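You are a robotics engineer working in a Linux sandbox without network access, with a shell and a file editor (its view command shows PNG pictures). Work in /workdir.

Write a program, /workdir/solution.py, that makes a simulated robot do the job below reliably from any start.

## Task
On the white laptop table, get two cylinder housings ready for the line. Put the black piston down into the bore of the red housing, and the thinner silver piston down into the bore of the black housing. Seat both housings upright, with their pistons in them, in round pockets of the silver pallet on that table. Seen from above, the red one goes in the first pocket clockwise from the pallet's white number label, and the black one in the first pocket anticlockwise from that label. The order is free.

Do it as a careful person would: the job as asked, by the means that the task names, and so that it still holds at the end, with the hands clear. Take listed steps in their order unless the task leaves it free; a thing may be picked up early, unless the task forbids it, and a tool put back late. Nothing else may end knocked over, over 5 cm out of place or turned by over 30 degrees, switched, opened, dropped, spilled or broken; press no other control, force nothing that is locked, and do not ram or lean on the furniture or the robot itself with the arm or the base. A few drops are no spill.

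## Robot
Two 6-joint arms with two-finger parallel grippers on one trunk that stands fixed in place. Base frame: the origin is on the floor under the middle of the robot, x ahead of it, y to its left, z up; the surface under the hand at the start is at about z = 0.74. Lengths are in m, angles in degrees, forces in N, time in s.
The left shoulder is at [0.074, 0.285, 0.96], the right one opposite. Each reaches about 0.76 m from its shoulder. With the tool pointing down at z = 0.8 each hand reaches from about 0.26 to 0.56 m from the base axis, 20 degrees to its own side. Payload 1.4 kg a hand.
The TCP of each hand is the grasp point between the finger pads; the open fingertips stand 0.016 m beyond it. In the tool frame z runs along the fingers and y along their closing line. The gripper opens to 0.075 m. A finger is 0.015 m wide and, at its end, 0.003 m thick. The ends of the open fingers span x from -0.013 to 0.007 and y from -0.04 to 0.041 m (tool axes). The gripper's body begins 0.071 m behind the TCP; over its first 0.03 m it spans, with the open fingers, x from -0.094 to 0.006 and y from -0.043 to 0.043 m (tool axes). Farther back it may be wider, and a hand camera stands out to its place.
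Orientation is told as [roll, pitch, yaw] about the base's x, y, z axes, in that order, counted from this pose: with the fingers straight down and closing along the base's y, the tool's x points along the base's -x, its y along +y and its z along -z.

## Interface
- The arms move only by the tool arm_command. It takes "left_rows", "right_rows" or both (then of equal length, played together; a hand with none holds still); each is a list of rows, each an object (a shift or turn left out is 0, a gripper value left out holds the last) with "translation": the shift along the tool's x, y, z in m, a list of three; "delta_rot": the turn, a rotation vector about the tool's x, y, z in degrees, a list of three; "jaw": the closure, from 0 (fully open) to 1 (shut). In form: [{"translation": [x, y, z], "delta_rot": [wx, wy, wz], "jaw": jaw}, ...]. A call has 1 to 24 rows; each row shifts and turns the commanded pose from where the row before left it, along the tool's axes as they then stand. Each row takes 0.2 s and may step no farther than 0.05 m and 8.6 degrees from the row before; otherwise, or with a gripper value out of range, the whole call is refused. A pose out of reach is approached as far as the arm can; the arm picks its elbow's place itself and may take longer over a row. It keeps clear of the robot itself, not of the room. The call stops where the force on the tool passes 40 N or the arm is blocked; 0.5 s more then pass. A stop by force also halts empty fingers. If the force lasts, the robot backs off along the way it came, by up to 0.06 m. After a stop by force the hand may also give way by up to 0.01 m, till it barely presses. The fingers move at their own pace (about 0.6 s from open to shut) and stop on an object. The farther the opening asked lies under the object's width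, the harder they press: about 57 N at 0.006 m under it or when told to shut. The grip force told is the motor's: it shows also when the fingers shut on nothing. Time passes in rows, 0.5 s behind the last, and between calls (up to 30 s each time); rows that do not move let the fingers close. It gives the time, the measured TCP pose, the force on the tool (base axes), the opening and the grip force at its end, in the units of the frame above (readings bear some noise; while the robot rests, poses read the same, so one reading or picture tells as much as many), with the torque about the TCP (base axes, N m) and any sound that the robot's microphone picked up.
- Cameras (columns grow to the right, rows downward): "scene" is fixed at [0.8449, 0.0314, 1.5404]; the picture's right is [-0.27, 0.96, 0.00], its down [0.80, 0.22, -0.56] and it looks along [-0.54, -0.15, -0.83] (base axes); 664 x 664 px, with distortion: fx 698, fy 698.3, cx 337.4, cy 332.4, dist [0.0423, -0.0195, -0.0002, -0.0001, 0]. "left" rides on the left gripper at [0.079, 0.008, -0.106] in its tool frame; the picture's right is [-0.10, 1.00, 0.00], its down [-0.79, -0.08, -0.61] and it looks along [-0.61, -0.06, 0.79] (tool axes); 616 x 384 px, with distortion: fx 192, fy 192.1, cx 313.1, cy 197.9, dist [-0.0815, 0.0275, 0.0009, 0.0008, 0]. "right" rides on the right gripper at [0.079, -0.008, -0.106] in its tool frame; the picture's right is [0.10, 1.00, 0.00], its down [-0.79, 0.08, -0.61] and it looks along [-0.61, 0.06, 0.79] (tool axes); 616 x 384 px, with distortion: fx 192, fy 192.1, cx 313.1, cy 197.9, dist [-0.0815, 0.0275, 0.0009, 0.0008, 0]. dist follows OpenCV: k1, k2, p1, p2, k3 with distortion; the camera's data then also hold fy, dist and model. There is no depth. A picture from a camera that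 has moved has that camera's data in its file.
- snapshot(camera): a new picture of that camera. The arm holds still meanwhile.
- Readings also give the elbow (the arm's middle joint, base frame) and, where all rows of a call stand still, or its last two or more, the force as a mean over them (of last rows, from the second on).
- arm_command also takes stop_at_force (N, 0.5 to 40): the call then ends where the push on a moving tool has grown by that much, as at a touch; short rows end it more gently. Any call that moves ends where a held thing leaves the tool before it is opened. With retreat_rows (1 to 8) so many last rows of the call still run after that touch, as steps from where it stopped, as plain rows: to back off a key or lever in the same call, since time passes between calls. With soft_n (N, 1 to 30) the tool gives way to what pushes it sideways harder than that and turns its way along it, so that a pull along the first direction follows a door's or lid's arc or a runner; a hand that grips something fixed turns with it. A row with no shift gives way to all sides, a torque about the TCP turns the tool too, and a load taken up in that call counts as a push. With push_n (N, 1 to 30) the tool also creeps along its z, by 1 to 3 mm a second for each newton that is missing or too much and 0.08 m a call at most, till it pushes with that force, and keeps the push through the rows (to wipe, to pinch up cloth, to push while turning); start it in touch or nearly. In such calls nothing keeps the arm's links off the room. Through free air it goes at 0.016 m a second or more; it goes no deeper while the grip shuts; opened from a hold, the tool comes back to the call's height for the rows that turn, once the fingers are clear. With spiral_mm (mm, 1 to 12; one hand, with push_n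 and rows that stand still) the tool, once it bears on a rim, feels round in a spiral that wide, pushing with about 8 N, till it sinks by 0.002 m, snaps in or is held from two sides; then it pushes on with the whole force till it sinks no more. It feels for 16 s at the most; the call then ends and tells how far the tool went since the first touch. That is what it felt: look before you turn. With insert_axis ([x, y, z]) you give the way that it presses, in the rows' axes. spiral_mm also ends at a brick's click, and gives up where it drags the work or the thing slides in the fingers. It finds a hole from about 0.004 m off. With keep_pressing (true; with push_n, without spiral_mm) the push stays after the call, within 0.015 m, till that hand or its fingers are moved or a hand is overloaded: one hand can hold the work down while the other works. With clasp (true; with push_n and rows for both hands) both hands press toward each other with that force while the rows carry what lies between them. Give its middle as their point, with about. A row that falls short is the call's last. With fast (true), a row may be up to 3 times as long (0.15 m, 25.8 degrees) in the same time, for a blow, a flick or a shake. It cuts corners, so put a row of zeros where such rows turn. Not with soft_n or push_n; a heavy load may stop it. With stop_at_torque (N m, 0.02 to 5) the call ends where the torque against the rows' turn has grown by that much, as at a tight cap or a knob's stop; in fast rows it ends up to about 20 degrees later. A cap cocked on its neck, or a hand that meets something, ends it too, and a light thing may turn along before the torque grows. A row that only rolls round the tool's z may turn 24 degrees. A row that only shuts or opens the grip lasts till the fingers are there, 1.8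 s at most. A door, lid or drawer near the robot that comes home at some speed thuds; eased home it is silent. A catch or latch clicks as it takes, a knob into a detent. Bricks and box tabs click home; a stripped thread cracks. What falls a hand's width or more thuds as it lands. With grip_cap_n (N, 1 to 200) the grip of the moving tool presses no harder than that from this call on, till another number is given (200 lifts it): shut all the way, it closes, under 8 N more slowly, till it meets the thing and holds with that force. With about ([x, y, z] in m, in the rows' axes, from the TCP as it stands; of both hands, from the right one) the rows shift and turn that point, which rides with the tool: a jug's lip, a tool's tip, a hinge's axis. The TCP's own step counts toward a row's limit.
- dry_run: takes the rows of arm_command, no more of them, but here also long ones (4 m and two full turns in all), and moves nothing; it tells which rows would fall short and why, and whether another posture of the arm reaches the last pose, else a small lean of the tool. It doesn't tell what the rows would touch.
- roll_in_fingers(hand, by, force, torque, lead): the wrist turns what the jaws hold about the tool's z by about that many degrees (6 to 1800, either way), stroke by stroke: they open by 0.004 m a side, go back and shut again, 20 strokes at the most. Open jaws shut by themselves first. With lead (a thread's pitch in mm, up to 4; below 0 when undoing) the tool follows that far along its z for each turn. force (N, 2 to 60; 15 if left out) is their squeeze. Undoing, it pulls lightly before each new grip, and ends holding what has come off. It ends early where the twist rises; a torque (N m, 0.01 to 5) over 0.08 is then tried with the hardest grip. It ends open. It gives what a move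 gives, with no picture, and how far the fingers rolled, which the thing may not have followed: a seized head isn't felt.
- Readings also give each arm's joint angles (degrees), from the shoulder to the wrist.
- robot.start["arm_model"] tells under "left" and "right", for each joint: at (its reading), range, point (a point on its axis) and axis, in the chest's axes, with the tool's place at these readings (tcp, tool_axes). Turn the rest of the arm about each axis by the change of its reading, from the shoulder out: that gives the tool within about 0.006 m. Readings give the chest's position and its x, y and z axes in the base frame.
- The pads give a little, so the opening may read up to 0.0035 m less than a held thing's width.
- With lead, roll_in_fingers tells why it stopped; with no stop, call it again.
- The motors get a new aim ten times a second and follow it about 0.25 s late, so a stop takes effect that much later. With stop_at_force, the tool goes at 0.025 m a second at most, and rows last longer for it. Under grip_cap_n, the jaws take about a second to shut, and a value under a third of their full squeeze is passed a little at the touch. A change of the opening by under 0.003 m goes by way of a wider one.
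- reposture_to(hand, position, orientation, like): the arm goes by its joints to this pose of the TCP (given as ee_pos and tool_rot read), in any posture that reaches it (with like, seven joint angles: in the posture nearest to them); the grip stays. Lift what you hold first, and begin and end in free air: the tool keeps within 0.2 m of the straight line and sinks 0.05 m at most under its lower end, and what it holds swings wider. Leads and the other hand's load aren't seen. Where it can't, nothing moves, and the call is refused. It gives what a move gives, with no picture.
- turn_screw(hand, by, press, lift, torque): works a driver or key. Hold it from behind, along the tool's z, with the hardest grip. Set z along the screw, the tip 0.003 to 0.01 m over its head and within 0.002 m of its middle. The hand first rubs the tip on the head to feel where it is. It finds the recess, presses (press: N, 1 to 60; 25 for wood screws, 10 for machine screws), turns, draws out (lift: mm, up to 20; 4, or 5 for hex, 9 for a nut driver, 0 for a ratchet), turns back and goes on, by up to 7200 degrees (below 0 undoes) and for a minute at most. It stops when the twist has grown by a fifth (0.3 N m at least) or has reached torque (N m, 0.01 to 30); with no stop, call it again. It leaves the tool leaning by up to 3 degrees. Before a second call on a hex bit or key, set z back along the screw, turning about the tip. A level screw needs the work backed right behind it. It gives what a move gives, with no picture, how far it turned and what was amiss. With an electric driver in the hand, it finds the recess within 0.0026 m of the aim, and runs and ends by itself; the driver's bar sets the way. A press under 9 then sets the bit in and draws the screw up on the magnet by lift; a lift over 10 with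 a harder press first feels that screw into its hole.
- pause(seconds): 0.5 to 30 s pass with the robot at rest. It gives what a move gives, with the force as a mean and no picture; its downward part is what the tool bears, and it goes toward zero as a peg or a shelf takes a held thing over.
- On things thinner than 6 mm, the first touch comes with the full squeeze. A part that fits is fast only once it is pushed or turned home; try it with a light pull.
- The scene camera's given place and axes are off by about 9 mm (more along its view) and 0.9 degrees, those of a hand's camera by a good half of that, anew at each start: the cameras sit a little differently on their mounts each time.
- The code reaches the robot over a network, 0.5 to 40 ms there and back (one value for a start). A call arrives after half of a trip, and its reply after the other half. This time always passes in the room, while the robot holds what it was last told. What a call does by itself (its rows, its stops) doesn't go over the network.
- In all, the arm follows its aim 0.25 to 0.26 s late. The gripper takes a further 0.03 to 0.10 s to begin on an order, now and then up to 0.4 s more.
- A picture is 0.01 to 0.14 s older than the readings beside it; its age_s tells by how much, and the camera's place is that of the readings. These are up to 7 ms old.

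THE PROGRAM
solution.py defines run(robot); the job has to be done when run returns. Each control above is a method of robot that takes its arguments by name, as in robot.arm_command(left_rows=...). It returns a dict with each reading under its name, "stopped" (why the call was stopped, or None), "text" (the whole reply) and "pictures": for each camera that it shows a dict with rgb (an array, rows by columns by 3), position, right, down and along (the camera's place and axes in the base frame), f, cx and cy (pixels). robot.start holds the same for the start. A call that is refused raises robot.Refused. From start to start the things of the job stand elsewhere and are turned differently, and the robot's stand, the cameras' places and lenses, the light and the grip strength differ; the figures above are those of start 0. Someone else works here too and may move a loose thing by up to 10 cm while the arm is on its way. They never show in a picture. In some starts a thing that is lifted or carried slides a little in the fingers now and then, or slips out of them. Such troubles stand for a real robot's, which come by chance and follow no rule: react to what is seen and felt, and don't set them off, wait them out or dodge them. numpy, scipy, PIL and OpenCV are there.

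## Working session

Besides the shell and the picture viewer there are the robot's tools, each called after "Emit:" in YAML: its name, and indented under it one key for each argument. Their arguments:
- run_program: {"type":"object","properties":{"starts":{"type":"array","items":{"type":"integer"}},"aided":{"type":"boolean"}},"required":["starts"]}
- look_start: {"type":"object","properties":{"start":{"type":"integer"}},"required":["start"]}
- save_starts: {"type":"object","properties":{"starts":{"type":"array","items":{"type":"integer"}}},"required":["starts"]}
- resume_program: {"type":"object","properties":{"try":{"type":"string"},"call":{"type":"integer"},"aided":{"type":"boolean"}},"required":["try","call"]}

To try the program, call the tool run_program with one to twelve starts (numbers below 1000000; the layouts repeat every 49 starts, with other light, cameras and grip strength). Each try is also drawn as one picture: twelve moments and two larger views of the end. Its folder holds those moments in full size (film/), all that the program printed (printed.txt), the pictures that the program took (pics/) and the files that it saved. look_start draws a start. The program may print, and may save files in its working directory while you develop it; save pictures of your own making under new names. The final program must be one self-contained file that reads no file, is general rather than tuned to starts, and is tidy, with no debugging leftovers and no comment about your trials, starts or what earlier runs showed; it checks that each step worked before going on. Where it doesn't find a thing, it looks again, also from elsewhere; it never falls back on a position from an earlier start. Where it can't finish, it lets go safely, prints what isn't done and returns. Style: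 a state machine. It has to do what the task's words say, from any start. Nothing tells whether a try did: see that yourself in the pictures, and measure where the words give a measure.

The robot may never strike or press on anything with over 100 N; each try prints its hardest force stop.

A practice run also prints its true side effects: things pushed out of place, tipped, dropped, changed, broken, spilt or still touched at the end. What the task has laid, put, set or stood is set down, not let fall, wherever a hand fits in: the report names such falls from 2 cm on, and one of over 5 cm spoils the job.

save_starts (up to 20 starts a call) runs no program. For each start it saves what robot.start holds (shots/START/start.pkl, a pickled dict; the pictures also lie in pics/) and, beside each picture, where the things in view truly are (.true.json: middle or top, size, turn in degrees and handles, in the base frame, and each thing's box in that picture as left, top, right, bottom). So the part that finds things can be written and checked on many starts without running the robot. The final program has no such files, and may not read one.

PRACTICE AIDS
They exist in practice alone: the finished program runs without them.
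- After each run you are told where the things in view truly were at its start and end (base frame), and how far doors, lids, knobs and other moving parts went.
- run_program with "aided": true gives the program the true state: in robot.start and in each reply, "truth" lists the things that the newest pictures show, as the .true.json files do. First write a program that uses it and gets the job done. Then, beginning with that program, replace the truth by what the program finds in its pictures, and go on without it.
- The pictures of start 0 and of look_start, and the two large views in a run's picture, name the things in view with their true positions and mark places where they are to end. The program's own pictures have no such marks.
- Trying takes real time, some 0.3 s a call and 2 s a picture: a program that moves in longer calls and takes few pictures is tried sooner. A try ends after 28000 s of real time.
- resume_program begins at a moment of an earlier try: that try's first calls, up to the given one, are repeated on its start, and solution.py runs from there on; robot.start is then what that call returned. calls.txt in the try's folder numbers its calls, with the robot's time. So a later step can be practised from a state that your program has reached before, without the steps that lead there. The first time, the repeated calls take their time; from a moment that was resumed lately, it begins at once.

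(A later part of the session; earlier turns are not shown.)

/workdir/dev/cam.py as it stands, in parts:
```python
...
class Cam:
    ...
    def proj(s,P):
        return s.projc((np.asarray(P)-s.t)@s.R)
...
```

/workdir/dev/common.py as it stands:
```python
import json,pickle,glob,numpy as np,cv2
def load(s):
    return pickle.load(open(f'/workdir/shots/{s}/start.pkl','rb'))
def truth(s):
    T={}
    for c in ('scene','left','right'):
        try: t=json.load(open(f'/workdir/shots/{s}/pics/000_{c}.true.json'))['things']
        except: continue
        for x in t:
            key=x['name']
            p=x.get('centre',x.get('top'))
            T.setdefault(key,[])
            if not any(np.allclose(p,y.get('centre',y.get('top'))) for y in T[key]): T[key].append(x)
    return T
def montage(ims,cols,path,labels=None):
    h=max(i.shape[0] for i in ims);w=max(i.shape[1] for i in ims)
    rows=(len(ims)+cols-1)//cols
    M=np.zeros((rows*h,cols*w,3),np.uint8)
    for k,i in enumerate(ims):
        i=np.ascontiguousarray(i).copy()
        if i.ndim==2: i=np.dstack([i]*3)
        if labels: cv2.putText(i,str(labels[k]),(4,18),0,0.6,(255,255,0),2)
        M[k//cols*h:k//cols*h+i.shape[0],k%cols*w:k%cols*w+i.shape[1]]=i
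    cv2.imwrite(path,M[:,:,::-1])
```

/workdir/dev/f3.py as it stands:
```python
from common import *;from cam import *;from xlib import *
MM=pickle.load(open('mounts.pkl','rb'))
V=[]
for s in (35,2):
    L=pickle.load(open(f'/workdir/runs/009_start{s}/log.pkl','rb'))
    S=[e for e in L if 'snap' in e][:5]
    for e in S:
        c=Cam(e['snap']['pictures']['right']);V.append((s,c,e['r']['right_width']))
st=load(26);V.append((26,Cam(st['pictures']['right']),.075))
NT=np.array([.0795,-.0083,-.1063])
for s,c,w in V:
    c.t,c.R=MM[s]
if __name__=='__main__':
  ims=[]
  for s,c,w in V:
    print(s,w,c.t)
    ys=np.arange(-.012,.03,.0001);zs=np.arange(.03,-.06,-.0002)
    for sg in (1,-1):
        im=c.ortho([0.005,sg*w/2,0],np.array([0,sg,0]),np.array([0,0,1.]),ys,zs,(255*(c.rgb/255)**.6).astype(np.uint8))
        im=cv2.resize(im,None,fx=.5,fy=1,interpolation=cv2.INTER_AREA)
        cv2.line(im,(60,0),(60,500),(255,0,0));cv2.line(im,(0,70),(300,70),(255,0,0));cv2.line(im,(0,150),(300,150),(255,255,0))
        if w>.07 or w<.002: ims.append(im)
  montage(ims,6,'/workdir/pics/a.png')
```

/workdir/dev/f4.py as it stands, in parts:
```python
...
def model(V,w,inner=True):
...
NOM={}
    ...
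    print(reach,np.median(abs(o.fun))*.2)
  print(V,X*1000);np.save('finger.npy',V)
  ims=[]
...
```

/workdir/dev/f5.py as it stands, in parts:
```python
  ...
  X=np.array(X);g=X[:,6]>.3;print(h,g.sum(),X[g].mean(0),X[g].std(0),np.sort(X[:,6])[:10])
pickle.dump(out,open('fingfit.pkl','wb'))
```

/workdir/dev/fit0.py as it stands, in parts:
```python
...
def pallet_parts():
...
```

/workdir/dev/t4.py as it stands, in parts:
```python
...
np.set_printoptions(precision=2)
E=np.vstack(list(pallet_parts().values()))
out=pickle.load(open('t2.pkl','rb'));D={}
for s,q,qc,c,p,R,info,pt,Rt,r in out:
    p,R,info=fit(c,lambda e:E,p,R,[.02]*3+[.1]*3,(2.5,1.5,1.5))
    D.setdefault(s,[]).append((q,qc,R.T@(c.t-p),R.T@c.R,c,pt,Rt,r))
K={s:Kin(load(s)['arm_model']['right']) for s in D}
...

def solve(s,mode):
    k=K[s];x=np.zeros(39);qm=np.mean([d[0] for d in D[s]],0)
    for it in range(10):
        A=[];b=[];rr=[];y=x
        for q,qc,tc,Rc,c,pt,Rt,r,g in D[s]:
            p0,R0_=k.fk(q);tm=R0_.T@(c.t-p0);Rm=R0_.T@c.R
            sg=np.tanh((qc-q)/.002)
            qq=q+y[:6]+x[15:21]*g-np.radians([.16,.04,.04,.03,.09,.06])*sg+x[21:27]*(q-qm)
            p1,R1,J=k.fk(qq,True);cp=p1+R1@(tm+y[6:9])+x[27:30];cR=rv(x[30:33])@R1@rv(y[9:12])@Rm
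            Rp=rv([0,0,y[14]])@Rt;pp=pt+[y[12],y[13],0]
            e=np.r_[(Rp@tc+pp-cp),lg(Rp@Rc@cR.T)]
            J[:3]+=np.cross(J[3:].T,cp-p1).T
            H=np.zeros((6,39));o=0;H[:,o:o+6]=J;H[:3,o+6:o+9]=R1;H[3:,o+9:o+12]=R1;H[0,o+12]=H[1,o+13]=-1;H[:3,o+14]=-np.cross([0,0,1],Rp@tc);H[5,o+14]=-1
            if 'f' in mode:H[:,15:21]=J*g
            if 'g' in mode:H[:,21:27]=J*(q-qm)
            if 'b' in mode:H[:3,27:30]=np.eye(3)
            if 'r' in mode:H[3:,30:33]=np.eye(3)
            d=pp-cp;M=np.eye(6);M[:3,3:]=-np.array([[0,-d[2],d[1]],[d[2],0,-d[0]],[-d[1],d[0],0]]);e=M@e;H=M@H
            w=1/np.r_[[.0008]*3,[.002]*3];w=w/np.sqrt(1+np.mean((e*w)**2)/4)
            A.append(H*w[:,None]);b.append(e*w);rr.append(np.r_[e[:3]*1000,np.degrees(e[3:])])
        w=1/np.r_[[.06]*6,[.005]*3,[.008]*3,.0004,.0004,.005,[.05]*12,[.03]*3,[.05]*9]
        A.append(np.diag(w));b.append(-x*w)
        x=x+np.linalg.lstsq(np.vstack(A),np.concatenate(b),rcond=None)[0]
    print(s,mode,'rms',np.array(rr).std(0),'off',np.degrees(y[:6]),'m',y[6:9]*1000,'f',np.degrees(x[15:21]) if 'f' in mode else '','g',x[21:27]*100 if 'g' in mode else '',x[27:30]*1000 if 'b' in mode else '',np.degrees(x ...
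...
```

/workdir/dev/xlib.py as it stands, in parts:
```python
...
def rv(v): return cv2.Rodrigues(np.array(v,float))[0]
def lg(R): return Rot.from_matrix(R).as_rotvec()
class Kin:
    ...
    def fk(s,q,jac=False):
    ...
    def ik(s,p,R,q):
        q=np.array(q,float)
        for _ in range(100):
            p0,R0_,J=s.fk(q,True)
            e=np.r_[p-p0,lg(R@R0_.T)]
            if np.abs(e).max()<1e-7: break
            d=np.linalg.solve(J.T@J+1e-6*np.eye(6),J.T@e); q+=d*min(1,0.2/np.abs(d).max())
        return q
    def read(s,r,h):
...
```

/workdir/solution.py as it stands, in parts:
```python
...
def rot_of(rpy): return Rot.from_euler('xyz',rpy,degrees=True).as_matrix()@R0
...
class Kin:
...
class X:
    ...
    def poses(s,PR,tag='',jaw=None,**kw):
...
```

```bash
cd /workdir/dev; cat > f6.py <<'E'
from f4 import *
import copy
V=np.load('finger.npy');E=model(V,.075);E[:,2]+=.0018
exec(open('t4.py').read().split('def solve')[0].replace("E=np.vstack(list(pallet_parts().values()))","EP=np.vstack(list(pallet_parts().values()))").replace('lambda e:E,','lambda e:EP,'))
FF=pickle.load(open('fingfit.pkl','rb'))
MF={}
for s in D:
    X=[]
    for d in D[s]:
        c=copy.copy(d[4]);c.t,c.R=NOM['right'];p,R=FF[s,'right']
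        p,R,info=fit(c,lambda e:E,p-[0,0,.0018],np.eye(3),[.01]*3+[.006]*3,(3,2,1.5,1.5))
        X.append(np.r_[(p+R@[0,0,.01]-[0,0,.01])*1000,np.degrees(lg(R))])
    print(s,np.median(X,0),np.std(X,0));MF[s]=np.median(X,0)[:3]/1000+[0,0,.01]
def solve(s,mode,src='cam'):
    k=K[s];x=np.zeros(60);qm=np.mean([d[0] for d in D[s]],0);tm,Rm=NOM['right']
    for it in range(10):
        A=[];b=[];rr=[];y=x
        for q,qc,tc,Rc,c,pt,Rt,r,g in D[s]:
            if src=='cam':
                Rr=c.R@Rm.T;q=k.ik(c.t-Rr@tm,Rr,q)
            sg=np.tanh((qc-q)/.002)
            qq=q+y[:6]+x[15:21]*g-np.radians([.16,.04,.04,.03,.09,.06])*sg+x[21:27]*(q-qm)+x[33:39]*sg
            p1,R1,J=k.fk(qq,True);cp=p1+R1@(tm+y[6:9])+x[27:30];cR=rv(x[30:33])@R1@rv(y[9:12])@Rm
            Rp=rv([0,0,y[14]])@Rt;pp=pt+[y[12],y[13],0]
            e=np.r_[(Rp@tc+pp-cp),lg(Rp@Rc@cR.T)]
            J[:3]+=np.cross(J[3:].T,cp-p1).T
            H=np.zeros((6,60));o=0;H[:,o:o+6]=J;H[:3,o+6:o+9]=R1;H[3:,o+9:o+12]=R1;H[0,o+12]=H[1,o+13]=-1;H[:3,o+14]=-np.cross([0,0,1],Rp@tc);H[5,o+14]=-1
            if 'f' in mode:H[:,15:21]=J*g
            if 'g' in mode:H[:,21:27]=J*(q-qm)
            if 'b' in mode:H[:3,27:30]=np.eye(3)
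            if 'z' in mode:H[2,29]=1
            if 'r' in mode:H[3:,30:33]=np.eye(3)
            if 'l' in mode:H[:,33:39]=J*sg
            d=pp-cp;M=np.eye(6);M[:3,3:]=-np.array([[0,-d[2],d[1]],[d[2],0,-d[0]],[-d[1],d[0],0]]);e=M@e;H=M@H
            w=1/np.r_[[.0008]*3,[.002]*3];w=w/np.sqrt(1+np.mean((e*w)**2)/4)
            A.append(H*w[:,None]);b.append(e*w);rr.append(np.r_[e[:3]*1000,np.degrees(e[3:])])
        if 'F' in mode:
            v=rv(y[9:12])@(MF[s]-tm);H=np.zeros((3,60));H[:,6:9]=np.eye(3);H[:,9:12]=np.cross(np.eye(3),v).T
            A.append(H/.0003);b.append(([0,0,.01]-(tm+y[6:9]+v))/.0003)
        w=1/np.r_[[.06]*6,[.005]*3,[.008]*3,.0004,.0004,.005,[.05]*12,[.03]*3,[.05]*30]
        A.append(np.diag(w));b.append(-x*w)
        x=x+np.linalg.lstsq(np.vstack(A),np.concatenate(b),rcond=None)[0]
    print(s,mode,src,'rms',np.array(rr).std(0),'off',np.degrees(y[:6]),'m',y[6:9]*1000,*[v for m,v in (('f',np.degrees(x[15:21])),('g',x[21:27]*100),('b',x[27:30]*1000),('z',x[29]*1000),('r',np.degrees(x[30:33])),('l',np.degrees(x[33:39]))) if m in mode])
for s in (26,2,35):
    solve(s,'','read')
    for m in ('','F','Ff','Fg','Fz','Fb','Fl'): solve(s,m)
E
python f6.py
```

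```text
2 [ 4.46  5.39 -6.55  0.12 -0.33 -0.07] [0.04 0.03 0.1  0.03 0.04 0.04]
26 [ 2.44 -6.33  0.14  0.35 -0.25  0.09] [0.03 0.02 0.1  0.04 0.05 0.02]
35 [-2.01  3.37  2.76  0.38  0.29 -0.1 ] [0.06 0.04 0.14 0.05 0.05 0.05]
10 [-0.58 -4.96  6.41  0.42  0.09 -0.24] [0.02 0.02 0.07 0.03 0.03 0.04]
26  read rms [1.64 2.24 2.03 0.29 0.22 0.12] off [-1.62  2.76 -4.27  7.6   2.05 -1.38] m [-4.74  3.8   5.86]
26  cam rms [1.72 2.27 1.97 0.28 0.23 0.12] off [-1.5   2.71 -4.27  7.52  2.01 -1.34] m [-4.57  3.8   6.15]
26 F cam rms [2.03 2.27 2.14 0.28 0.22 0.11] off [-1.49  3.38 -3.98  6.6   2.05 -1.52] m [-3.73  4.65 -0.36]
26 Ff cam rms [1.43 2.02 1.79 0.31 0.21 0.12] off [-1.5   5.16 -4.71  6.44  2.21 -1.43] m [-3.41  4.13 -0.36] [ 0.   -0.13  0.02  0.83 -1.44 -0.02]
26 Fg cam rms [1.14 1.8  1.82 0.32 0.22 0.19] off [-1.47  3.87 -4.75  7.02  2.15 -1.3 ] m [-3.51  4.02 -0.51] [-1.39 -1.34  0.23 -0.56  0.97  0.18]
26 Fz cam rms [2.06 2.2  1.99 0.28 0.22 0.12] off [-1.49  3.07 -4.84  7.74  2.02 -1.56] m [-3.82  4.69 -0.48] -6.131114993715841
26 Fb cam rms [1.05 1.56 1.81 0.29 0.19 0.1 ] off [ 0.3   0.87 -0.33  5.61  2.06 -0.57] m [-3.05  4.29 -0.56] [20.98  0.38 -2.88]
26 Fl cam rms [1.92 2.25 2.14 0.27 0.2  0.12] off [-1.5   3.42 -4.    6.58  2.01 -1.52] m [-3.69  4.73 -0.44] [-0.01  0.01  0.11  0.09  0.17 -0.02]
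2  read rms [0.87 0.65 0.51 0.23 0.19 0.12] off [ 0.26  0.28  0.12 -0.09  0.91 -0.66] m [-5.78 -5.17  4.15]
2  cam rms [0.88 0.59 0.51 0.22 0.19 0.13] off [ 0.21  0.15  0.31 -0.17  0.89 -0.65] m [-5.73 -5.21  4.27]
2 F cam rms [0.94 0.65 0.52 0.22 0.19 0.13] off [ 0.2   0.07  0.13  0.08  0.89 -0.68] m [-5.54 -5.16  5.64]
2 Ff cam rms [0.75 0.51 0.48 0.21 0.2  0.13] off [ 0.21 -0.45 -0.18 -0.01  0.91 -0.6 ] m [-5.51 -5.27  5.94] [0.   0.05 0.06 0.4  0.31 0.01]
2 Fg cam rms [0.9  0.49 0.5  0.22 0.18 0.13] off [ 0.21 -0.    0.17  0.13  0.88 -0.73] m [-5.49 -5.12  5.9 ] [ 0.1  -0.01 -0.48 -0.85 -0.25 -0.07]
2 Fz cam rms [0.93 0.67 0.53 0.22 0.19 0.13] off [ 0.2   0.04  0.06  0.18  0.89 -0.67] m [-5.54 -5.17  5.61] -0.5199302843543101
2 Fb cam rms [0.92 0.69 0.46 0.22 0.19 0.13] off [ 0.31  0.22 -0.25  0.3   0.89 -0.7 ] m [-5.57 -5.16  5.62] [-0.59 -1.35 -0.6 ]
2 Fl cam rms [0.93 0.65 0.56 0.22 0.19 0.13] off [ 0.21  0.07  0.07  0.14  0.89 -0.69] m [-5.52 -5.16  5.77] [ 0.01  0.04  0.05 -0.03 -0.05  0.02]
35  read rms [0.57 0.57 0.83 0.17 0.18 0.09] off [ 0.17 -0.08  0.64 -0.91  0.67 -1.54] m [ 3.1  -3.45 -4.5 ]
35  cam rms [0.61 0.58 0.81 0.16 0.17 0.07] off [ 0.27 -0.02  0.42 -0.7   0.67 -1.49] m [ 2.79 -3.65 -3.83]
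35 F cam rms [0.58 0.72 0.87 0.16 0.17 0.07] off [ 0.27 -0.14  0.24 -0.42  0.68 -1.1 ] m [ 2.87 -4.75 -2.16]
35 Ff cam rms [0.65 0.6  0.69 0.14 0.13 0.08] off [ 0.27 -0.88  0.05 -0.62  0.67 -1.17] m [ 2.9  -4.72 -1.88] [ 0.    0.07  0.04  0.51 -0.15 -0.08]
35 Fg cam rms [0.71 0.6  0.67 0.14 0.13 0.09] off [ 0.27 -0.24  0.33 -0.39  0.65 -1.25] m [ 3.01 -4.62 -1.86] [ 0.51  0.36 -0.33 -0.93  0.33 -0.12]
35 Fz cam rms [0.65 0.69 0.83 0.16 0.17 0.07] off [ 0.27 -0.04  0.52 -0.79  0.68 -1.11] m [ 2.89 -4.75 -2.08] 2.012667825043396
35 Fb cam rms [0.67 0.71 0.75 0.16 0.17 0.07] off [-0.26  0.25  0.09 -0.66  0.68 -1.21] m [ 2.84 -4.74 -2.04] [-4.16  2.57  2.28]
35 Fl cam rms [0.65 0.67 0.87 0.15 0.17 0.08] off [ 0.27 -0.12  0.21 -0.39  0.68 -1.13] m [ 2.91 -4.75 -2.15] [ 0.02  0.01 -0.01 -0.05  0.03  0.  ]
```

```bash
cd /workdir/dev; cat t2.py; sed -i "s/^    print(s,mode,src/    if mode=='Fb' and s==26:\n        for d,r in zip(D[s],rr): print(np.degrees(d[0]).round(),d[5],r,d[7]['time_s'],[t['centre'] for t in d[7].get('truth',[]) if 'carrier' in t['name']])\n    print(s,mode,src/; s/^for s in (26,2,35)/for s in (26,)/" f6.py; python f6.py
```

```text
from common import *;from fit0 import *
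from xlib import rot_of
np.set_printoptions(precision=2)
parts=pallet_parts();E=np.vstack(list(parts.values()));lab=np.concatenate([[k]*len(v) for k,v in parts.items()])
out=[]
for s in (2,26,35):
    L=pickle.load(open(f'../runs/008_start{s}/log.pkl','rb'));T=truth(s)['carrier pallet'][0]
    pt=np.array([*T['centre'][:2],.781]);Rt=rv([0,0,np.radians(T['yaw'])])
    for e in [e for e in L if 'snap' in e][:16]:
        c=Cam(e['snap']['pictures']['right'])
        v,p,a=find_pallet(c,pt[:2],.15)
        p,R,info=fit(c,lambda eye:E,p,rv([0,0,np.radians(a)]),[.02]*3+[.1]*3)
        out.append((s,e['q'],e['qc'],c,p,R,info,pt,Rt,e['r']))
out+=pickle.load(open('t1.pkl','rb'))
out=[o for o in out if o[6]['w'].mean()>.3];print(len(out))
pickle.dump(out,open('t2.pkl','wb'))
res={}
xs=np.arange(-400,401)*.000225;A=0;W=0
for s,q,qc,c,p,R,info,pt,Rt,r in out:
    P=p+E[:,:3]@R.T;uv=c.proj(P);sc=np.sum((c.proj(P+1e-4*E[:,6:9]@R.T)-uv)*info['n'],1)*10
    near=np.sum((c.t-P)*(E[:,6:9]@R.T),1)>0
    for k in parts:
        for nn in (0,1):
            m=(lab==k)&(near==nn)&(info['st']>2)&(sc>.6)
            res.setdefault((k,nn),[]).extend(np.c_[info['res'][m]/sc[m],info['st'][m]])
    im=c.ortho(p,R[:,0],R[:,1],xs,-xs).astype(float).mean(2);w=(im>30)*1.0/np.linalg.norm(c.t-p)**2
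    A=A+w*im/np.median(im[300:500,300:500]);W=W+w
for k in parts:
    print(k,*['| %d %.2f+-%.2f st %.0f'%(len(v),np.median(v[:,0]),np.std(v[:,0]),np.median(v[:,1])) for v in [np.array(res[k,n]) for n in (0,1)] if len(v)])
cv2.imwrite('../pics/a.png',np.clip((A/(W+1e-9)-1)*250+128,0,255))
2 [ 4.46  5.39 -6.55  0.12 -0.33 -0.07] [0.04 0.03 0.1  0.03 0.04 0.04]
26 [ 2.44 -6.33  0.14  0.35 -0.25  0.09] [0.03 0.02 0.1  0.04 0.05 0.02]
35 [-2.01  3.37  2.76  0.38  0.29 -0.1 ] [0.06 0.04 0.14 0.05 0.05 0.05]
10 [-0.58 -4.96  6.41  0.42  0.09 -0.24] [0.02 0.02 0.07 0.03 0.03 0.04]
26  read rms [1.64 2.24 2.03 0.29 0.22 0.12] off [-1.62  2.76 -4.27  7.6   2.05 -1.38] m [-4.74  3.8   5.86]
26  cam rms [1.72 2.27 1.97 0.28 0.23 0.12] off [-1.5   2.71 -4.27  7.52  2.01 -1.34] m [-4.57  3.8   6.15]
26 F cam rms [2.03 2.27 2.14 0.28 0.22 0.11] off [-1.49  3.38 -3.98  6.6   2.05 -1.52] m [-3.73  4.65 -0.36]
26 Ff cam rms [1.43 2.02 1.79 0.31 0.21 0.12] off [-1.5   5.16 -4.71  6.44  2.21 -1.43] m [-3.41  4.13 -0.36] [ 0.   -0.13  0.02  0.83 -1.44 -0.02]
26 Fg cam rms [1.14 1.8  1.82 0.32 0.22 0.19] off [-1.47  3.87 -4.75  7.02  2.15 -1.3 ] m [-3.51  4.02 -0.51] [-1.39 -1.34  0.23 -0.56  0.97  0.18]
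26 Fz cam rms [2.06 2.2  1.99 0.28 0.22 0.12] off [-1.49  3.07 -4.84  7.74  2.02 -1.56] m [-3.82  4.69 -0.48] -6.131114993715841
[52. 26. 94. 31. 80.  9.] [0.34 0.06 0.78] [ 0.39 -1.23  0.71 -0.22  0.15  0.11] 6.3 [[0.345, 0.059, 0.76]]
[54. 36. 68. 64. 79.  3.] [0.34 0.06 0.78] [ 0.01 -0.59  0.09 -0.37 -0.02 -0.  ] 8.7 [[0.345, 0.059, 0.76]]
[21. 37. 80. 54. 62. 52.] [0.34 0.06 0.78] [-0.2   2.91  2.62  0.47 -0.19 -0.06] 11.9 [[0.345, 0.059, 0.76]]
[37. 28. 90. 37. 82. 43.] [0.34 0.06 0.78] [-0.73  0.71  0.26  0.36 -0.07  0.01] 13.8 [[0.345, 0.059, 0.76]]
[ 63.  41.  66.  63.  96. -55.] [0.34 0.06 0.78] [-0.48  0.44 -1.62  0.28 -0.29 -0.09] 19.9 [[0.345, 0.059, 0.76]]
[44. 38. 79. 41. 64. 13.] [0.34 0.06 0.78] [ 0.08 -0.79  0.44  0.16  0.27  0.04] 24.1 [[0.345, 0.059, 0.76]]
[43. 28. 93. 42. 85. 60.] [0.34 0.06 0.78] [ 0.6  -0.28 -0.5  -0.12 -0.24 -0.05] 27.1 [[0.345, 0.059, 0.76]]
[43. 30. 84. 49. 80. 35.] [0.34 0.06 0.78] [ 0.37  0.07  0.32 -0.17 -0.18 -0.06] 43.7 [[0.345, 0.059, 0.76]]
[32. 26. 91. 44. 69. 11.] [0.34 0.06 0.78] [-0.    1.64  1.6   0.14  0.01  0.  ] 45.7 [[0.345, 0.059, 0.76]]
[ 34.  12. 112.  32.  66.  45.] [0.34 0.06 0.78] [-0.73  0.26  0.51  0.13  0.11  0.1 ] 48.0 [[0.345, 0.059, 0.76]]
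[42. 27. 81. 59. 77. 52.] [0.34 0.06 0.78] [ 0.53 -0.06  1.42 -0.61 -0.33 -0.13] 50.2 [[0.345, 0.059, 0.76]]
[ 49.  22.  95.  47.  75. -48.] [0.34 0.06 0.78] [-1.33  0.15 -0.07 -0.24  0.02 -0.13] 56.5 [[0.345, 0.059, 0.76]]
[ 71.  36.  76.  48. 119.  -0.] [0.34 0.06 0.78] [ 0.31  0.38 -2.2  -0.29 -0.19  0.13] 59.7 [[0.345, 0.059, 0.76]]
[41. 44. 66. 55. 61.  2.] [0.34 0.06 0.78] [-0.47  0.28 -0.14  0.35 -0.04 -0.08] 67.5 [[0.345, 0.059, 0.76]]
[51. 56. 35. 78. 90.  0.] [0.34 0.06 0.78] [-4.17 -6.14 -7.38 -0.44  0.42 -0.15] 6.7 [[0.345, 0.059, 0.76]]
[52. 37. 84. 40. 90.  0.] [0.34 0.06 0.78] [ 0.16 -0.36 -0.72  0.13  0.21  0.04] 9.9 [[0.345, 0.059, 0.76]]
[52. 54. 60. 54. 90.  0.] [0.34 0.06 0.78] [ 0.18  0.67  0.44  0.14 -0.08  0.04] 11.9 [[0.345, 0.059, 0.76]]
[48. 51. 64. 61. 90. 46.] [0.34 0.06 0.78] [ 1.47  0.55 -0.52 -0.02 -0.37 -0.17] 14.9 [[0.345, 0.059, 0.76]]
[ 55.  51.  64.  61.  90. -46.] [0.34 0.06 0.78] [ 0.75  1.   -1.01  0.43 -0.17 -0.21] 20.1 [[0.345, 0.059, 0.76]]
[54. 55. 58. 48. 90. -0.] [0.34 0.06 0.78] [ 0.13 -0.61  0.06 -0.15 -0.11  0.05] 24.3 [[0.345, 0.059, 0.76]]
[55. 55. 57. 49. 90.  0.] [0.34 0.06 0.78] [ 0.19 -0.79 -0.16 -0.22  0.03  0.08] 31.0 [[0.345, 0.059, 0.76]]
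[54. 55. 57. 49. 91.  0.] [0.34 0.06 0.78] [ 0.74 -1.15  0.45 -0.17 -0.01  0.02] 40.6 [[0.345, 0.059, 0.76]]
[54. 56. 58. 48. 90. -0.] [0.34 0.06 0.78] [-0.74  0.03 -0.16 -0.07  0.04  0.14] 57.1 [[0.345, 0.059, 0.76]]
26 Fb cam rms [1.05 1.56 1.81 0.29 0.19 0.1 ] off [ 0.3   0.87 -0.33  5.61  2.06 -0.57] m [-3.05  4.29 -0.56] [20.98  0.38 -2.88]
26 Fl cam rms [1.92 2.25 2.14 0.27 0.2  0.12] off [-1.5   3.42 -4.    6.58  2.01 -1.52] m [-3.69  4.73 -0.44] [-0.01  0.01  0.11  0.09  0.17 -0.02]
```

```bash
cd /workdir/dev; cat > p1.py <<'E'
from f4 import *
from xlib import Kin
V=[]
for s in (2,26,35):
  for run in ('007','008'):
    L=pickle.load(open(f'../runs/{run}_start{s}/log.pkl','rb'))
    S=[e for e in L if 'snap' in e]
    print(s,run,[e['tag'] for e in S])
L=pickle.load(open(f'../runs/008_start2/log.pkl','rb'));S=[e for e in L if 'snap' in e][16:]
L=pickle.load(open(f'../runs/008_start35/log.pkl','rb'));S+=[e for e in L if 'snap' in e][16:]
montage([cv2.resize((255*(e['snap']['pictures']['right']['rgb'][110:230,255:375]/255)**.6).astype(np.uint8),None,fx=2.6,fy=2.6,interpolation=cv2.INTER_CUBIC) for e in S],6,'../pics/a.png')
E
python p1.py
```

```text
2 007 ['pal', 'pal', 'pal', 'pal', 'pal', 'pal', 'pal', 'pal', 'pal', 'pal', 'small-bore housing', 'small-bore housing', 'large-bore housing', 'large-bore housing', 'large piston', 'large piston', 'small piston', 'small piston']
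2 008 ['pal', 'pal', 'pal', 'pal', 'pal', 'pal', 'pal', 'pal', 'pal', 'pal', 'pal', 'pal', 'pal', 'pal', 'pal', 'pal', 'fourth pocket of pallet 04', 'small-bore housing', 'large-bore housing', 'small piston', 'large piston']
26 007 ['pal', 'pal', 'pal', 'pal', 'pal', 'pal', 'pal', 'pal', 'pal', 'pal', 'small-bore housing', 'small-bore housing', 'large-bore housing', 'large-bore housing', 'large piston', 'large piston', 'small piston', 'small piston']
26 008 ['pal', 'pal', 'pal', 'pal', 'pal', 'pal', 'pal', 'pal', 'pal', 'pal', 'pal', 'pal', 'pal', 'pal', 'pal', 'pal', 'fourth pocket of pallet 04', 'small-bore housing', 'large-bore housing', 'small piston', 'large piston']
35 007 ['pal', 'pal', 'pal', 'pal', 'pal', 'pal', 'pal', 'pal', 'pal', 'pal', 'small-bore housing', 'small-bore housing', 'large-bore housing', 'large-bore housing', 'large piston', 'large piston', 'small piston', 'small piston']
35 008 ['pal', 'pal', 'pal', 'pal', 'pal', 'pal', 'pal', 'pal', 'pal', 'pal', 'pal', 'pal', 'pal', 'pal', 'pal', 'pal', 'fourth pocket of pallet 04', 'small-bore housing', 'large-bore housing', 'small piston', 'large piston']
```

View /workdir/pics/a.png

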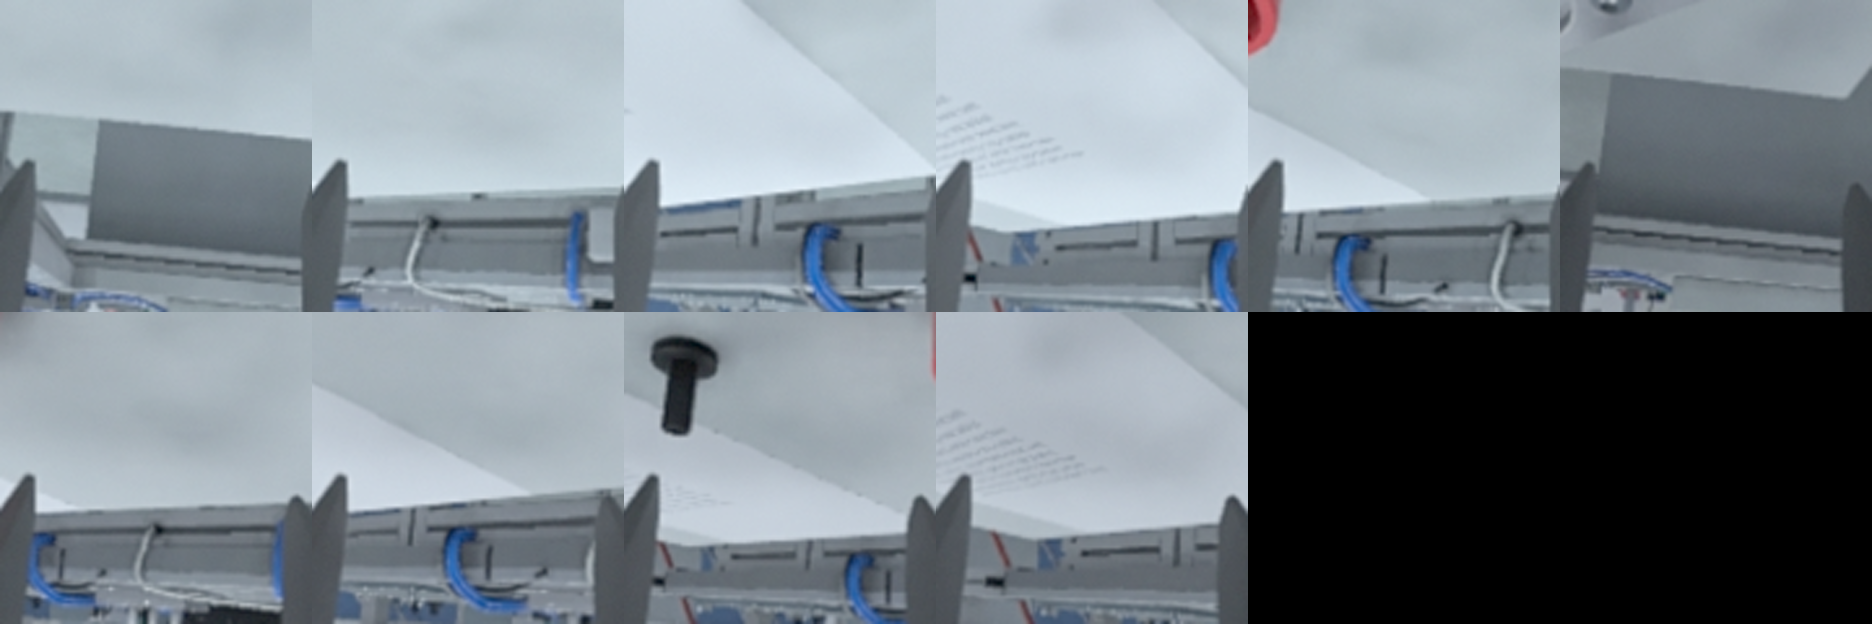

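```bash
cd /workdir/dev; cat > p1.py <<'E'
from f4 import *
ims=[]
for name in ('small piston','large piston'):
 for s in (2,26,35):
  for run in ('007','008'):
    L=pickle.load(open(f'../runs/{run}_start{s}/log.pkl','rb'))
    for e in L:
        if 'snap' in e and e['tag']==name:
            c=Cam(e['snap']['pictures']['right']);P=np.array(truth(s)[name][0]['centre']);uv=c.proj(P);d=np.linalg.norm(P-c.t);h=int(5.5/d*(1.5 if s==26 else .8))
            u,v=uv.astype(int);im=cv2.copyMakeBorder(c.rgb,200,200,200,200,0)[v+200-h:v+200+h,u+200-h:u+200+h].astype(float)
            m=np.median(im.reshape(-1,3),0)
            im=np.clip(150+(im/m-1)*400,0,255) if 'small' in name else 255*(im/255)**.5
            ims.append(cv2.resize(im.astype(np.uint8),(300,300),interpolation=cv2.INTER_CUBIC))
montage(ims,6,'../pics/a.png')
E
python p1.py
```

```text
/workdir/dev/p1.py:12: RuntimeWarning: divide by zero encountered in divide
  im=np.clip(150+(im/m-1)*400,0,255) if 'small' in name else 255*(im/255)**.5
/workdir/dev/p1.py:12: RuntimeWarning: invalid value encountered in divide
  im=np.clip(150+(im/m-1)*400,0,255) if 'small' in name else 255*(im/255)**.5
/workdir/dev/p1.py:13: RuntimeWarning: invalid value encountered in cast
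  ims.append(cv2.resize(im.astype(np.uint8),(300,300),interpolation=cv2.INTER_CUBIC))
```

View /workdir/pics/a.png

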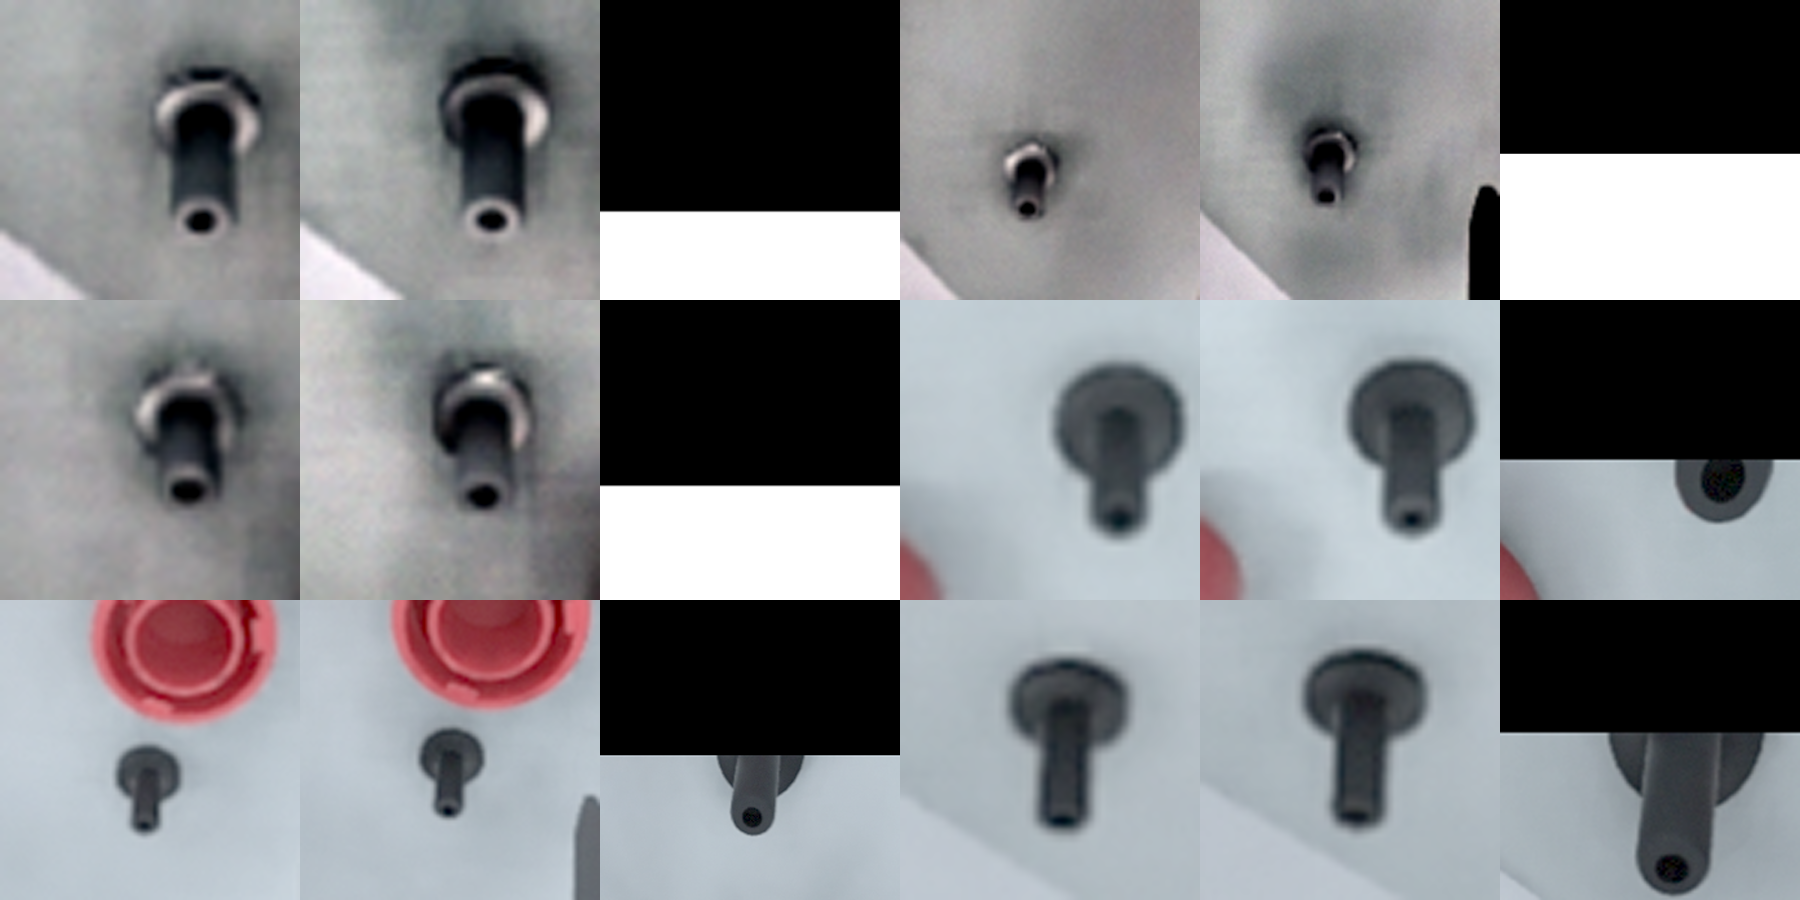

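```bash
mkdir -p /workdir/dev/src; cd /workdir/dev
python - <<'E'
from common import *;from xlib import *
np.set_printoptions(precision=5)
for h in('right','left'):
    A=[]
    for s in range(60):
        k=Kin(load(s)['arm_model'][h]);q=np.radians([0,0,90,0,90,0])
        Rr=np.eye(3);t=np.zeros(3);P=[]
        for i in range(6):
            a=Rr@k.ax[i];pp=Rr@k.pt[i]+t;P.append(pp);Ri=rv(a*(q[i]-k.at[i]));t=Ri@(t-pp)+pp;Rr=Ri@Rr
        p,R=k.fk(q);A.append(np.vstack([P,p,lg(R)]))
    print(np.mean(A,0),np.std(A,0).max(1))
E
```

```text
[[ 0.06    -0.3      0.9191 ]
 [ 0.08    -0.29998  0.96   ]
 [ 0.08001 -0.29997  1.224  ]
 [ 0.32501 -0.29997  1.284  ]
 [ 0.39902 -0.29999  1.32349]
 [ 0.43431 -0.3      1.28399]
 [ 0.56532 -0.3      1.23999]
 [-0.00002  1.57081  0.00001]] [0.      0.00003 0.00004 0.00003 0.00005 0.00004 0.00006 0.0001 ]
[[0.06    0.3     0.9191 ]
 [0.08    0.29998 0.96   ]
 [0.08    0.29997 1.224  ]
 [0.325   0.29997 1.28399]
 [0.399   0.29999 1.32349]
 [0.4343  0.3     1.284  ]
 [0.56529 0.3     1.23999]
 [0.00002 1.57081 0.00001]] [0.      0.00003 0.00003 0.00003 0.00005 0.00005 0.00006 0.0001 ]
```

```bash
cd /workdir/dev; cat > build.py <<'E'
import glob,sys
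parts=sorted(glob.glob('/workdir/dev/src/*.py'))
tail=[a for a in sys.argv[1:] if a.endswith('.py')]
if tail and '--job' not in sys.argv: parts=[p for p in parts if 'job' not in p]
text='\n\n'.join(open(p).read().rstrip('\n')+'\n' for p in parts)
open('/workdir/dev/lib.py','w').write('\n\n'.join(open(p).read().rstrip('\n')+'\n' for p in sorted(glob.glob('/workdir/dev/src/*.py'))))
for t in tail: text+='\n\n'+open(t).read()
if '--lib' not in sys.argv: open('/workdir/solution.py','w').write(text)
E
cat > src/00_head.py <<'E'
"""Put two pistons into their cylinder housings and seat the housings in the pallet.

Lengths are in metres and angles in radians. Poses are 4 x 4 matrices in the base frame.
"""
import itertools
from dataclasses import dataclass, field

import cv2
import numpy as np

DEG = np.pi / 180
MM = 0.001
X, Y, Z = np.eye(3)
TABLE_Z = 0.74


# ---------------------------------------------------------------- geometry

def turn(vector):
    """Rotation matrix of a rotation vector."""
    return cv2.Rodrigues(np.array(vector, float))[0]


def turn_of(rotation):
    """Rotation vector of a rotation matrix."""
    return cv2.Rodrigues(np.ascontiguousarray(rotation))[0].ravel()


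def frame(origin=(0, 0, 0), rotation=np.eye(3)):
    pose = np.eye(4)
    pose[:3, :3], pose[:3, 3] = rotation, origin
    return pose


def inverse(pose):
    return frame(-pose[:3, 3] @ pose[:3, :3], pose[:3, :3].T)


def carry(pose, points):
    """Points given in the frame `pose`, in the frame that `pose` is given in."""
    return np.asarray(points) @ pose[:3, :3].T + pose[:3, 3]


def shifted(pose, shift):
    return frame(pose[:3, 3] + shift, pose[:3, :3])


def twisted(pose, twist):
    """The pose shifted by twist[:3] and turned about its own origin by twist[3:]."""
    return frame(pose[:3, 3] + twist[:3], turn(twist[3:]) @ pose[:3, :3])


def twist_between(start, end):
    return np.r_[end[:3, 3] - start[:3, 3], turn_of(end[:3, :3] @ start[:3, :3].T)]


def length(vectors):
    return np.linalg.norm(vectors, axis=-1)


def unit(vectors):
    return vectors / np.maximum(length(vectors), 1e-12)[..., None]


def heading(angle):
    return np.stack([np.cos(angle), np.sin(angle), 0 * angle], -1)


def angle_between(a, b):
    return np.arccos(np.clip(np.sum(unit(a) * unit(b), -1), -1, 1))
E
cat > src/10_kinematics.py <<'E'
# ---------------------------------------------------------------- kinematics
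# Joints are counted as on the right arm: swing, shoulder, elbow, wrist pitch, wrist yaw, roll.

SHOULDER_OUT, SHOULDER_Z = 0.02, 0.96
UPPER_ARM = 0.264
FOREARM = np.array([0.245, 0.0, 0.06])
WRIST_LINK = 0.074
TCP_FROM_WRIST = np.array([0.044, 0.0, 0.1663])
TOOL_AT_HOME = turn(90 * DEG * Y)
TOOL_DOWN = np.diag([-1.0, 1.0, -1.0])
JOINT_LOW = np.array([-140, -85, 20, -86, -80, -116]) * DEG
JOINT_HIGH = np.array([140, 115, 170, 86, 80, 116]) * DEG


def turns(axis, angles):
    """Rotation matrices about a coordinate axis, for any array of angles."""
    skew = np.cross(np.eye(3), axis)
    angles = np.asarray(angles)[..., None, None]
    return np.eye(3) + np.sin(angles) * skew + (1 - np.cos(angles)) * (skew @ skew)


def link_frames(base, joints):
    """(origin, axes) of the six joints and of the tool; joints may be an array of postures."""
    swing, shoulder, elbow, pitch, yaw, roll = np.moveaxis(joints, -1, 0)
    steps = [(np.zeros(3), Z, swing), (SHOULDER_OUT * X, Y, shoulder), (UPPER_ARM * Z, Y, elbow - 90 * DEG),
             (FOREARM, Y, pitch), (WRIST_LINK * X, -Z, yaw), (np.zeros(3), X, roll)]
    origin, axes, links = base, np.eye(3), []
    for offset, axis, angle in steps:
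        origin = origin + axes @ offset
        axes = axes @ turns(axis, angle)
        links.append((origin, axes))
    axes = axes @ TOOL_AT_HOME
    return links + [(origin + axes @ TCP_FROM_WRIST, axes)]


def tool_pose(base, joints):
    return frame(*link_frames(base, joints)[-1])


def jacobian(base, joints, point):
    """Shift and turn of a point that rides with the tool, per unit turn of each joint."""
    links = link_frames(base, joints)
    axes = [rotation @ axis for (_, rotation), axis in zip(links, (Z, Y, Y, Y, -Z, X))]
    return np.array([np.r_[np.cross(axis, point - origin), axis] for (origin, _), axis in zip(links, axes)]).T


def solve_joints(base, poses):
    """Elbow-up joint angles for a tool pose or an array of them; nan where the arm is too short."""
    rotation = poses[..., :3, :3]
    wrist = poses[..., :3, 3] - rotation @ TCP_FROM_WRIST - base
    swing = np.arctan2(wrist[..., 1], wrist[..., 0])
    rest = turns(Z, -swing) @ rotation @ TOOL_AT_HOME.T
    slope = np.arctan2(-rest[..., 2, 0], rest[..., 0, 0])
    yaw = -np.arcsin(np.clip(rest[..., 1, 0], -1, 1))
    roll = np.arctan2(-rest[..., 1, 2], rest[..., 1, 1])
    out = length(wrist[..., :2]) - SHOULDER_OUT - WRIST_LINK * np.cos(slope)
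    up = wrist[..., 2] + WRIST_LINK * np.sin(slope)
    forearm = length(FOREARM)
    cosine = (out ** 2 + up ** 2 - UPPER_ARM ** 2 - forearm ** 2) / (2 * UPPER_ARM * forearm)
    bend = np.arccos(np.where(np.abs(cosine) <= 1, cosine, np.nan))
    shoulder = np.arctan2(out, up) - np.arctan2(forearm * np.sin(bend), UPPER_ARM + forearm * np.cos(bend))
    elbow = bend + np.arctan2(FOREARM[2], FOREARM[0])
    return np.stack([swing, shoulder, elbow, slope - shoulder - elbow + 90 * DEG, yaw, roll], -1)


def joint_room(joints):
    """How far the tightest joint is from its limit; negative where the posture is out of reach."""
    return np.nan_to_num(np.minimum(joints - JOINT_LOW, JOINT_HIGH - joints).min(-1), nan=-1.0)


def tool_axes(azimuth, lean, roll):
    """Tool pointing down, rolled about its fingers, then leant so that they point toward `azimuth`."""
    return turns(Z, azimuth) @ turns(Y, -np.asarray(lean)) @ TOOL_DOWN @ turns(Z, roll)
E
python build.py --lib; python - <<'E'
from lib import *;from common import *;from xlib import rot_of
np.set_printoptions(precision=3,suppress=True)
for h,sg in(('right',1),('left',-1)):
    st=load(3);b=np.array([.06,-.3*sg,.96]);T=frame(st[h+'_ee_pos'],rot_of(st[h+'_tool_rot']))
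    q=solve_joints(b,T);print(q/DEG,st[h+'_joint angles'],abs(tool_pose(b,q)-T).max())
    J=jacobian(b,q,T[:3,3]);print(abs(J[:,4]-twist_between(T,tool_pose(b,q+1e-4*np.eye(6)[4]))/1e-4).max())
    print(link_frames(b,np.array([q,q]))[-1][0],turns(Y,.3)-turn(.3*Y))
    print(turn_of(T[:3,:3].T@frame(T[:3,3],tool_axes(.3,0.,.3))[:3,:3]))
E
python - <<'E'
import numpy as np;np.set_printoptions(precision=5,suppress=True)
from f4 import NOM
for h in NOM: print(h,NOM[h][0],NOM[h][1].T)
E
```

```text
[11.715  7.171 93.968 78.681 -0.371 11.815] [11.7, 7.2, 0.0, 93.9, 78.7, 89.6, 11.7] 3.3306690738754696e-16
8.311881480385641e-06
[[ 0.315 -0.237  0.993]
 [ 0.315 -0.237  0.993]] [[0. 0. 0.]
 [0. 0. 0.]
 [0. 0. 0.]]
[ 0.007  0.002 -0.002]
[-38.028  28.144  79.341  72.199  -0.245 -37.827] [38.0, 28.1, 0.0, 79.4, 72.2, 90.3, 37.8] 1.1102230246251565e-16
8.320529164804885e-06
[[0.33  0.056 0.936]
 [0.33  0.056 0.936]] [[0. 0. 0.]
 [0. 0. 0.]
 [0. 0. 0.]]
[-0.     0.007 -0.003]
left [ 0.08  0.01 -0.11] [[-0.1   1.   -0.  ]
 [-0.79 -0.08 -0.61]
 [-0.61 -0.06  0.79]]
right [ 0.08 -0.01 -0.11] [[ 0.1   1.   -0.  ]
 [-0.79  0.08 -0.61]
 [-0.61  0.06  0.79]]
```

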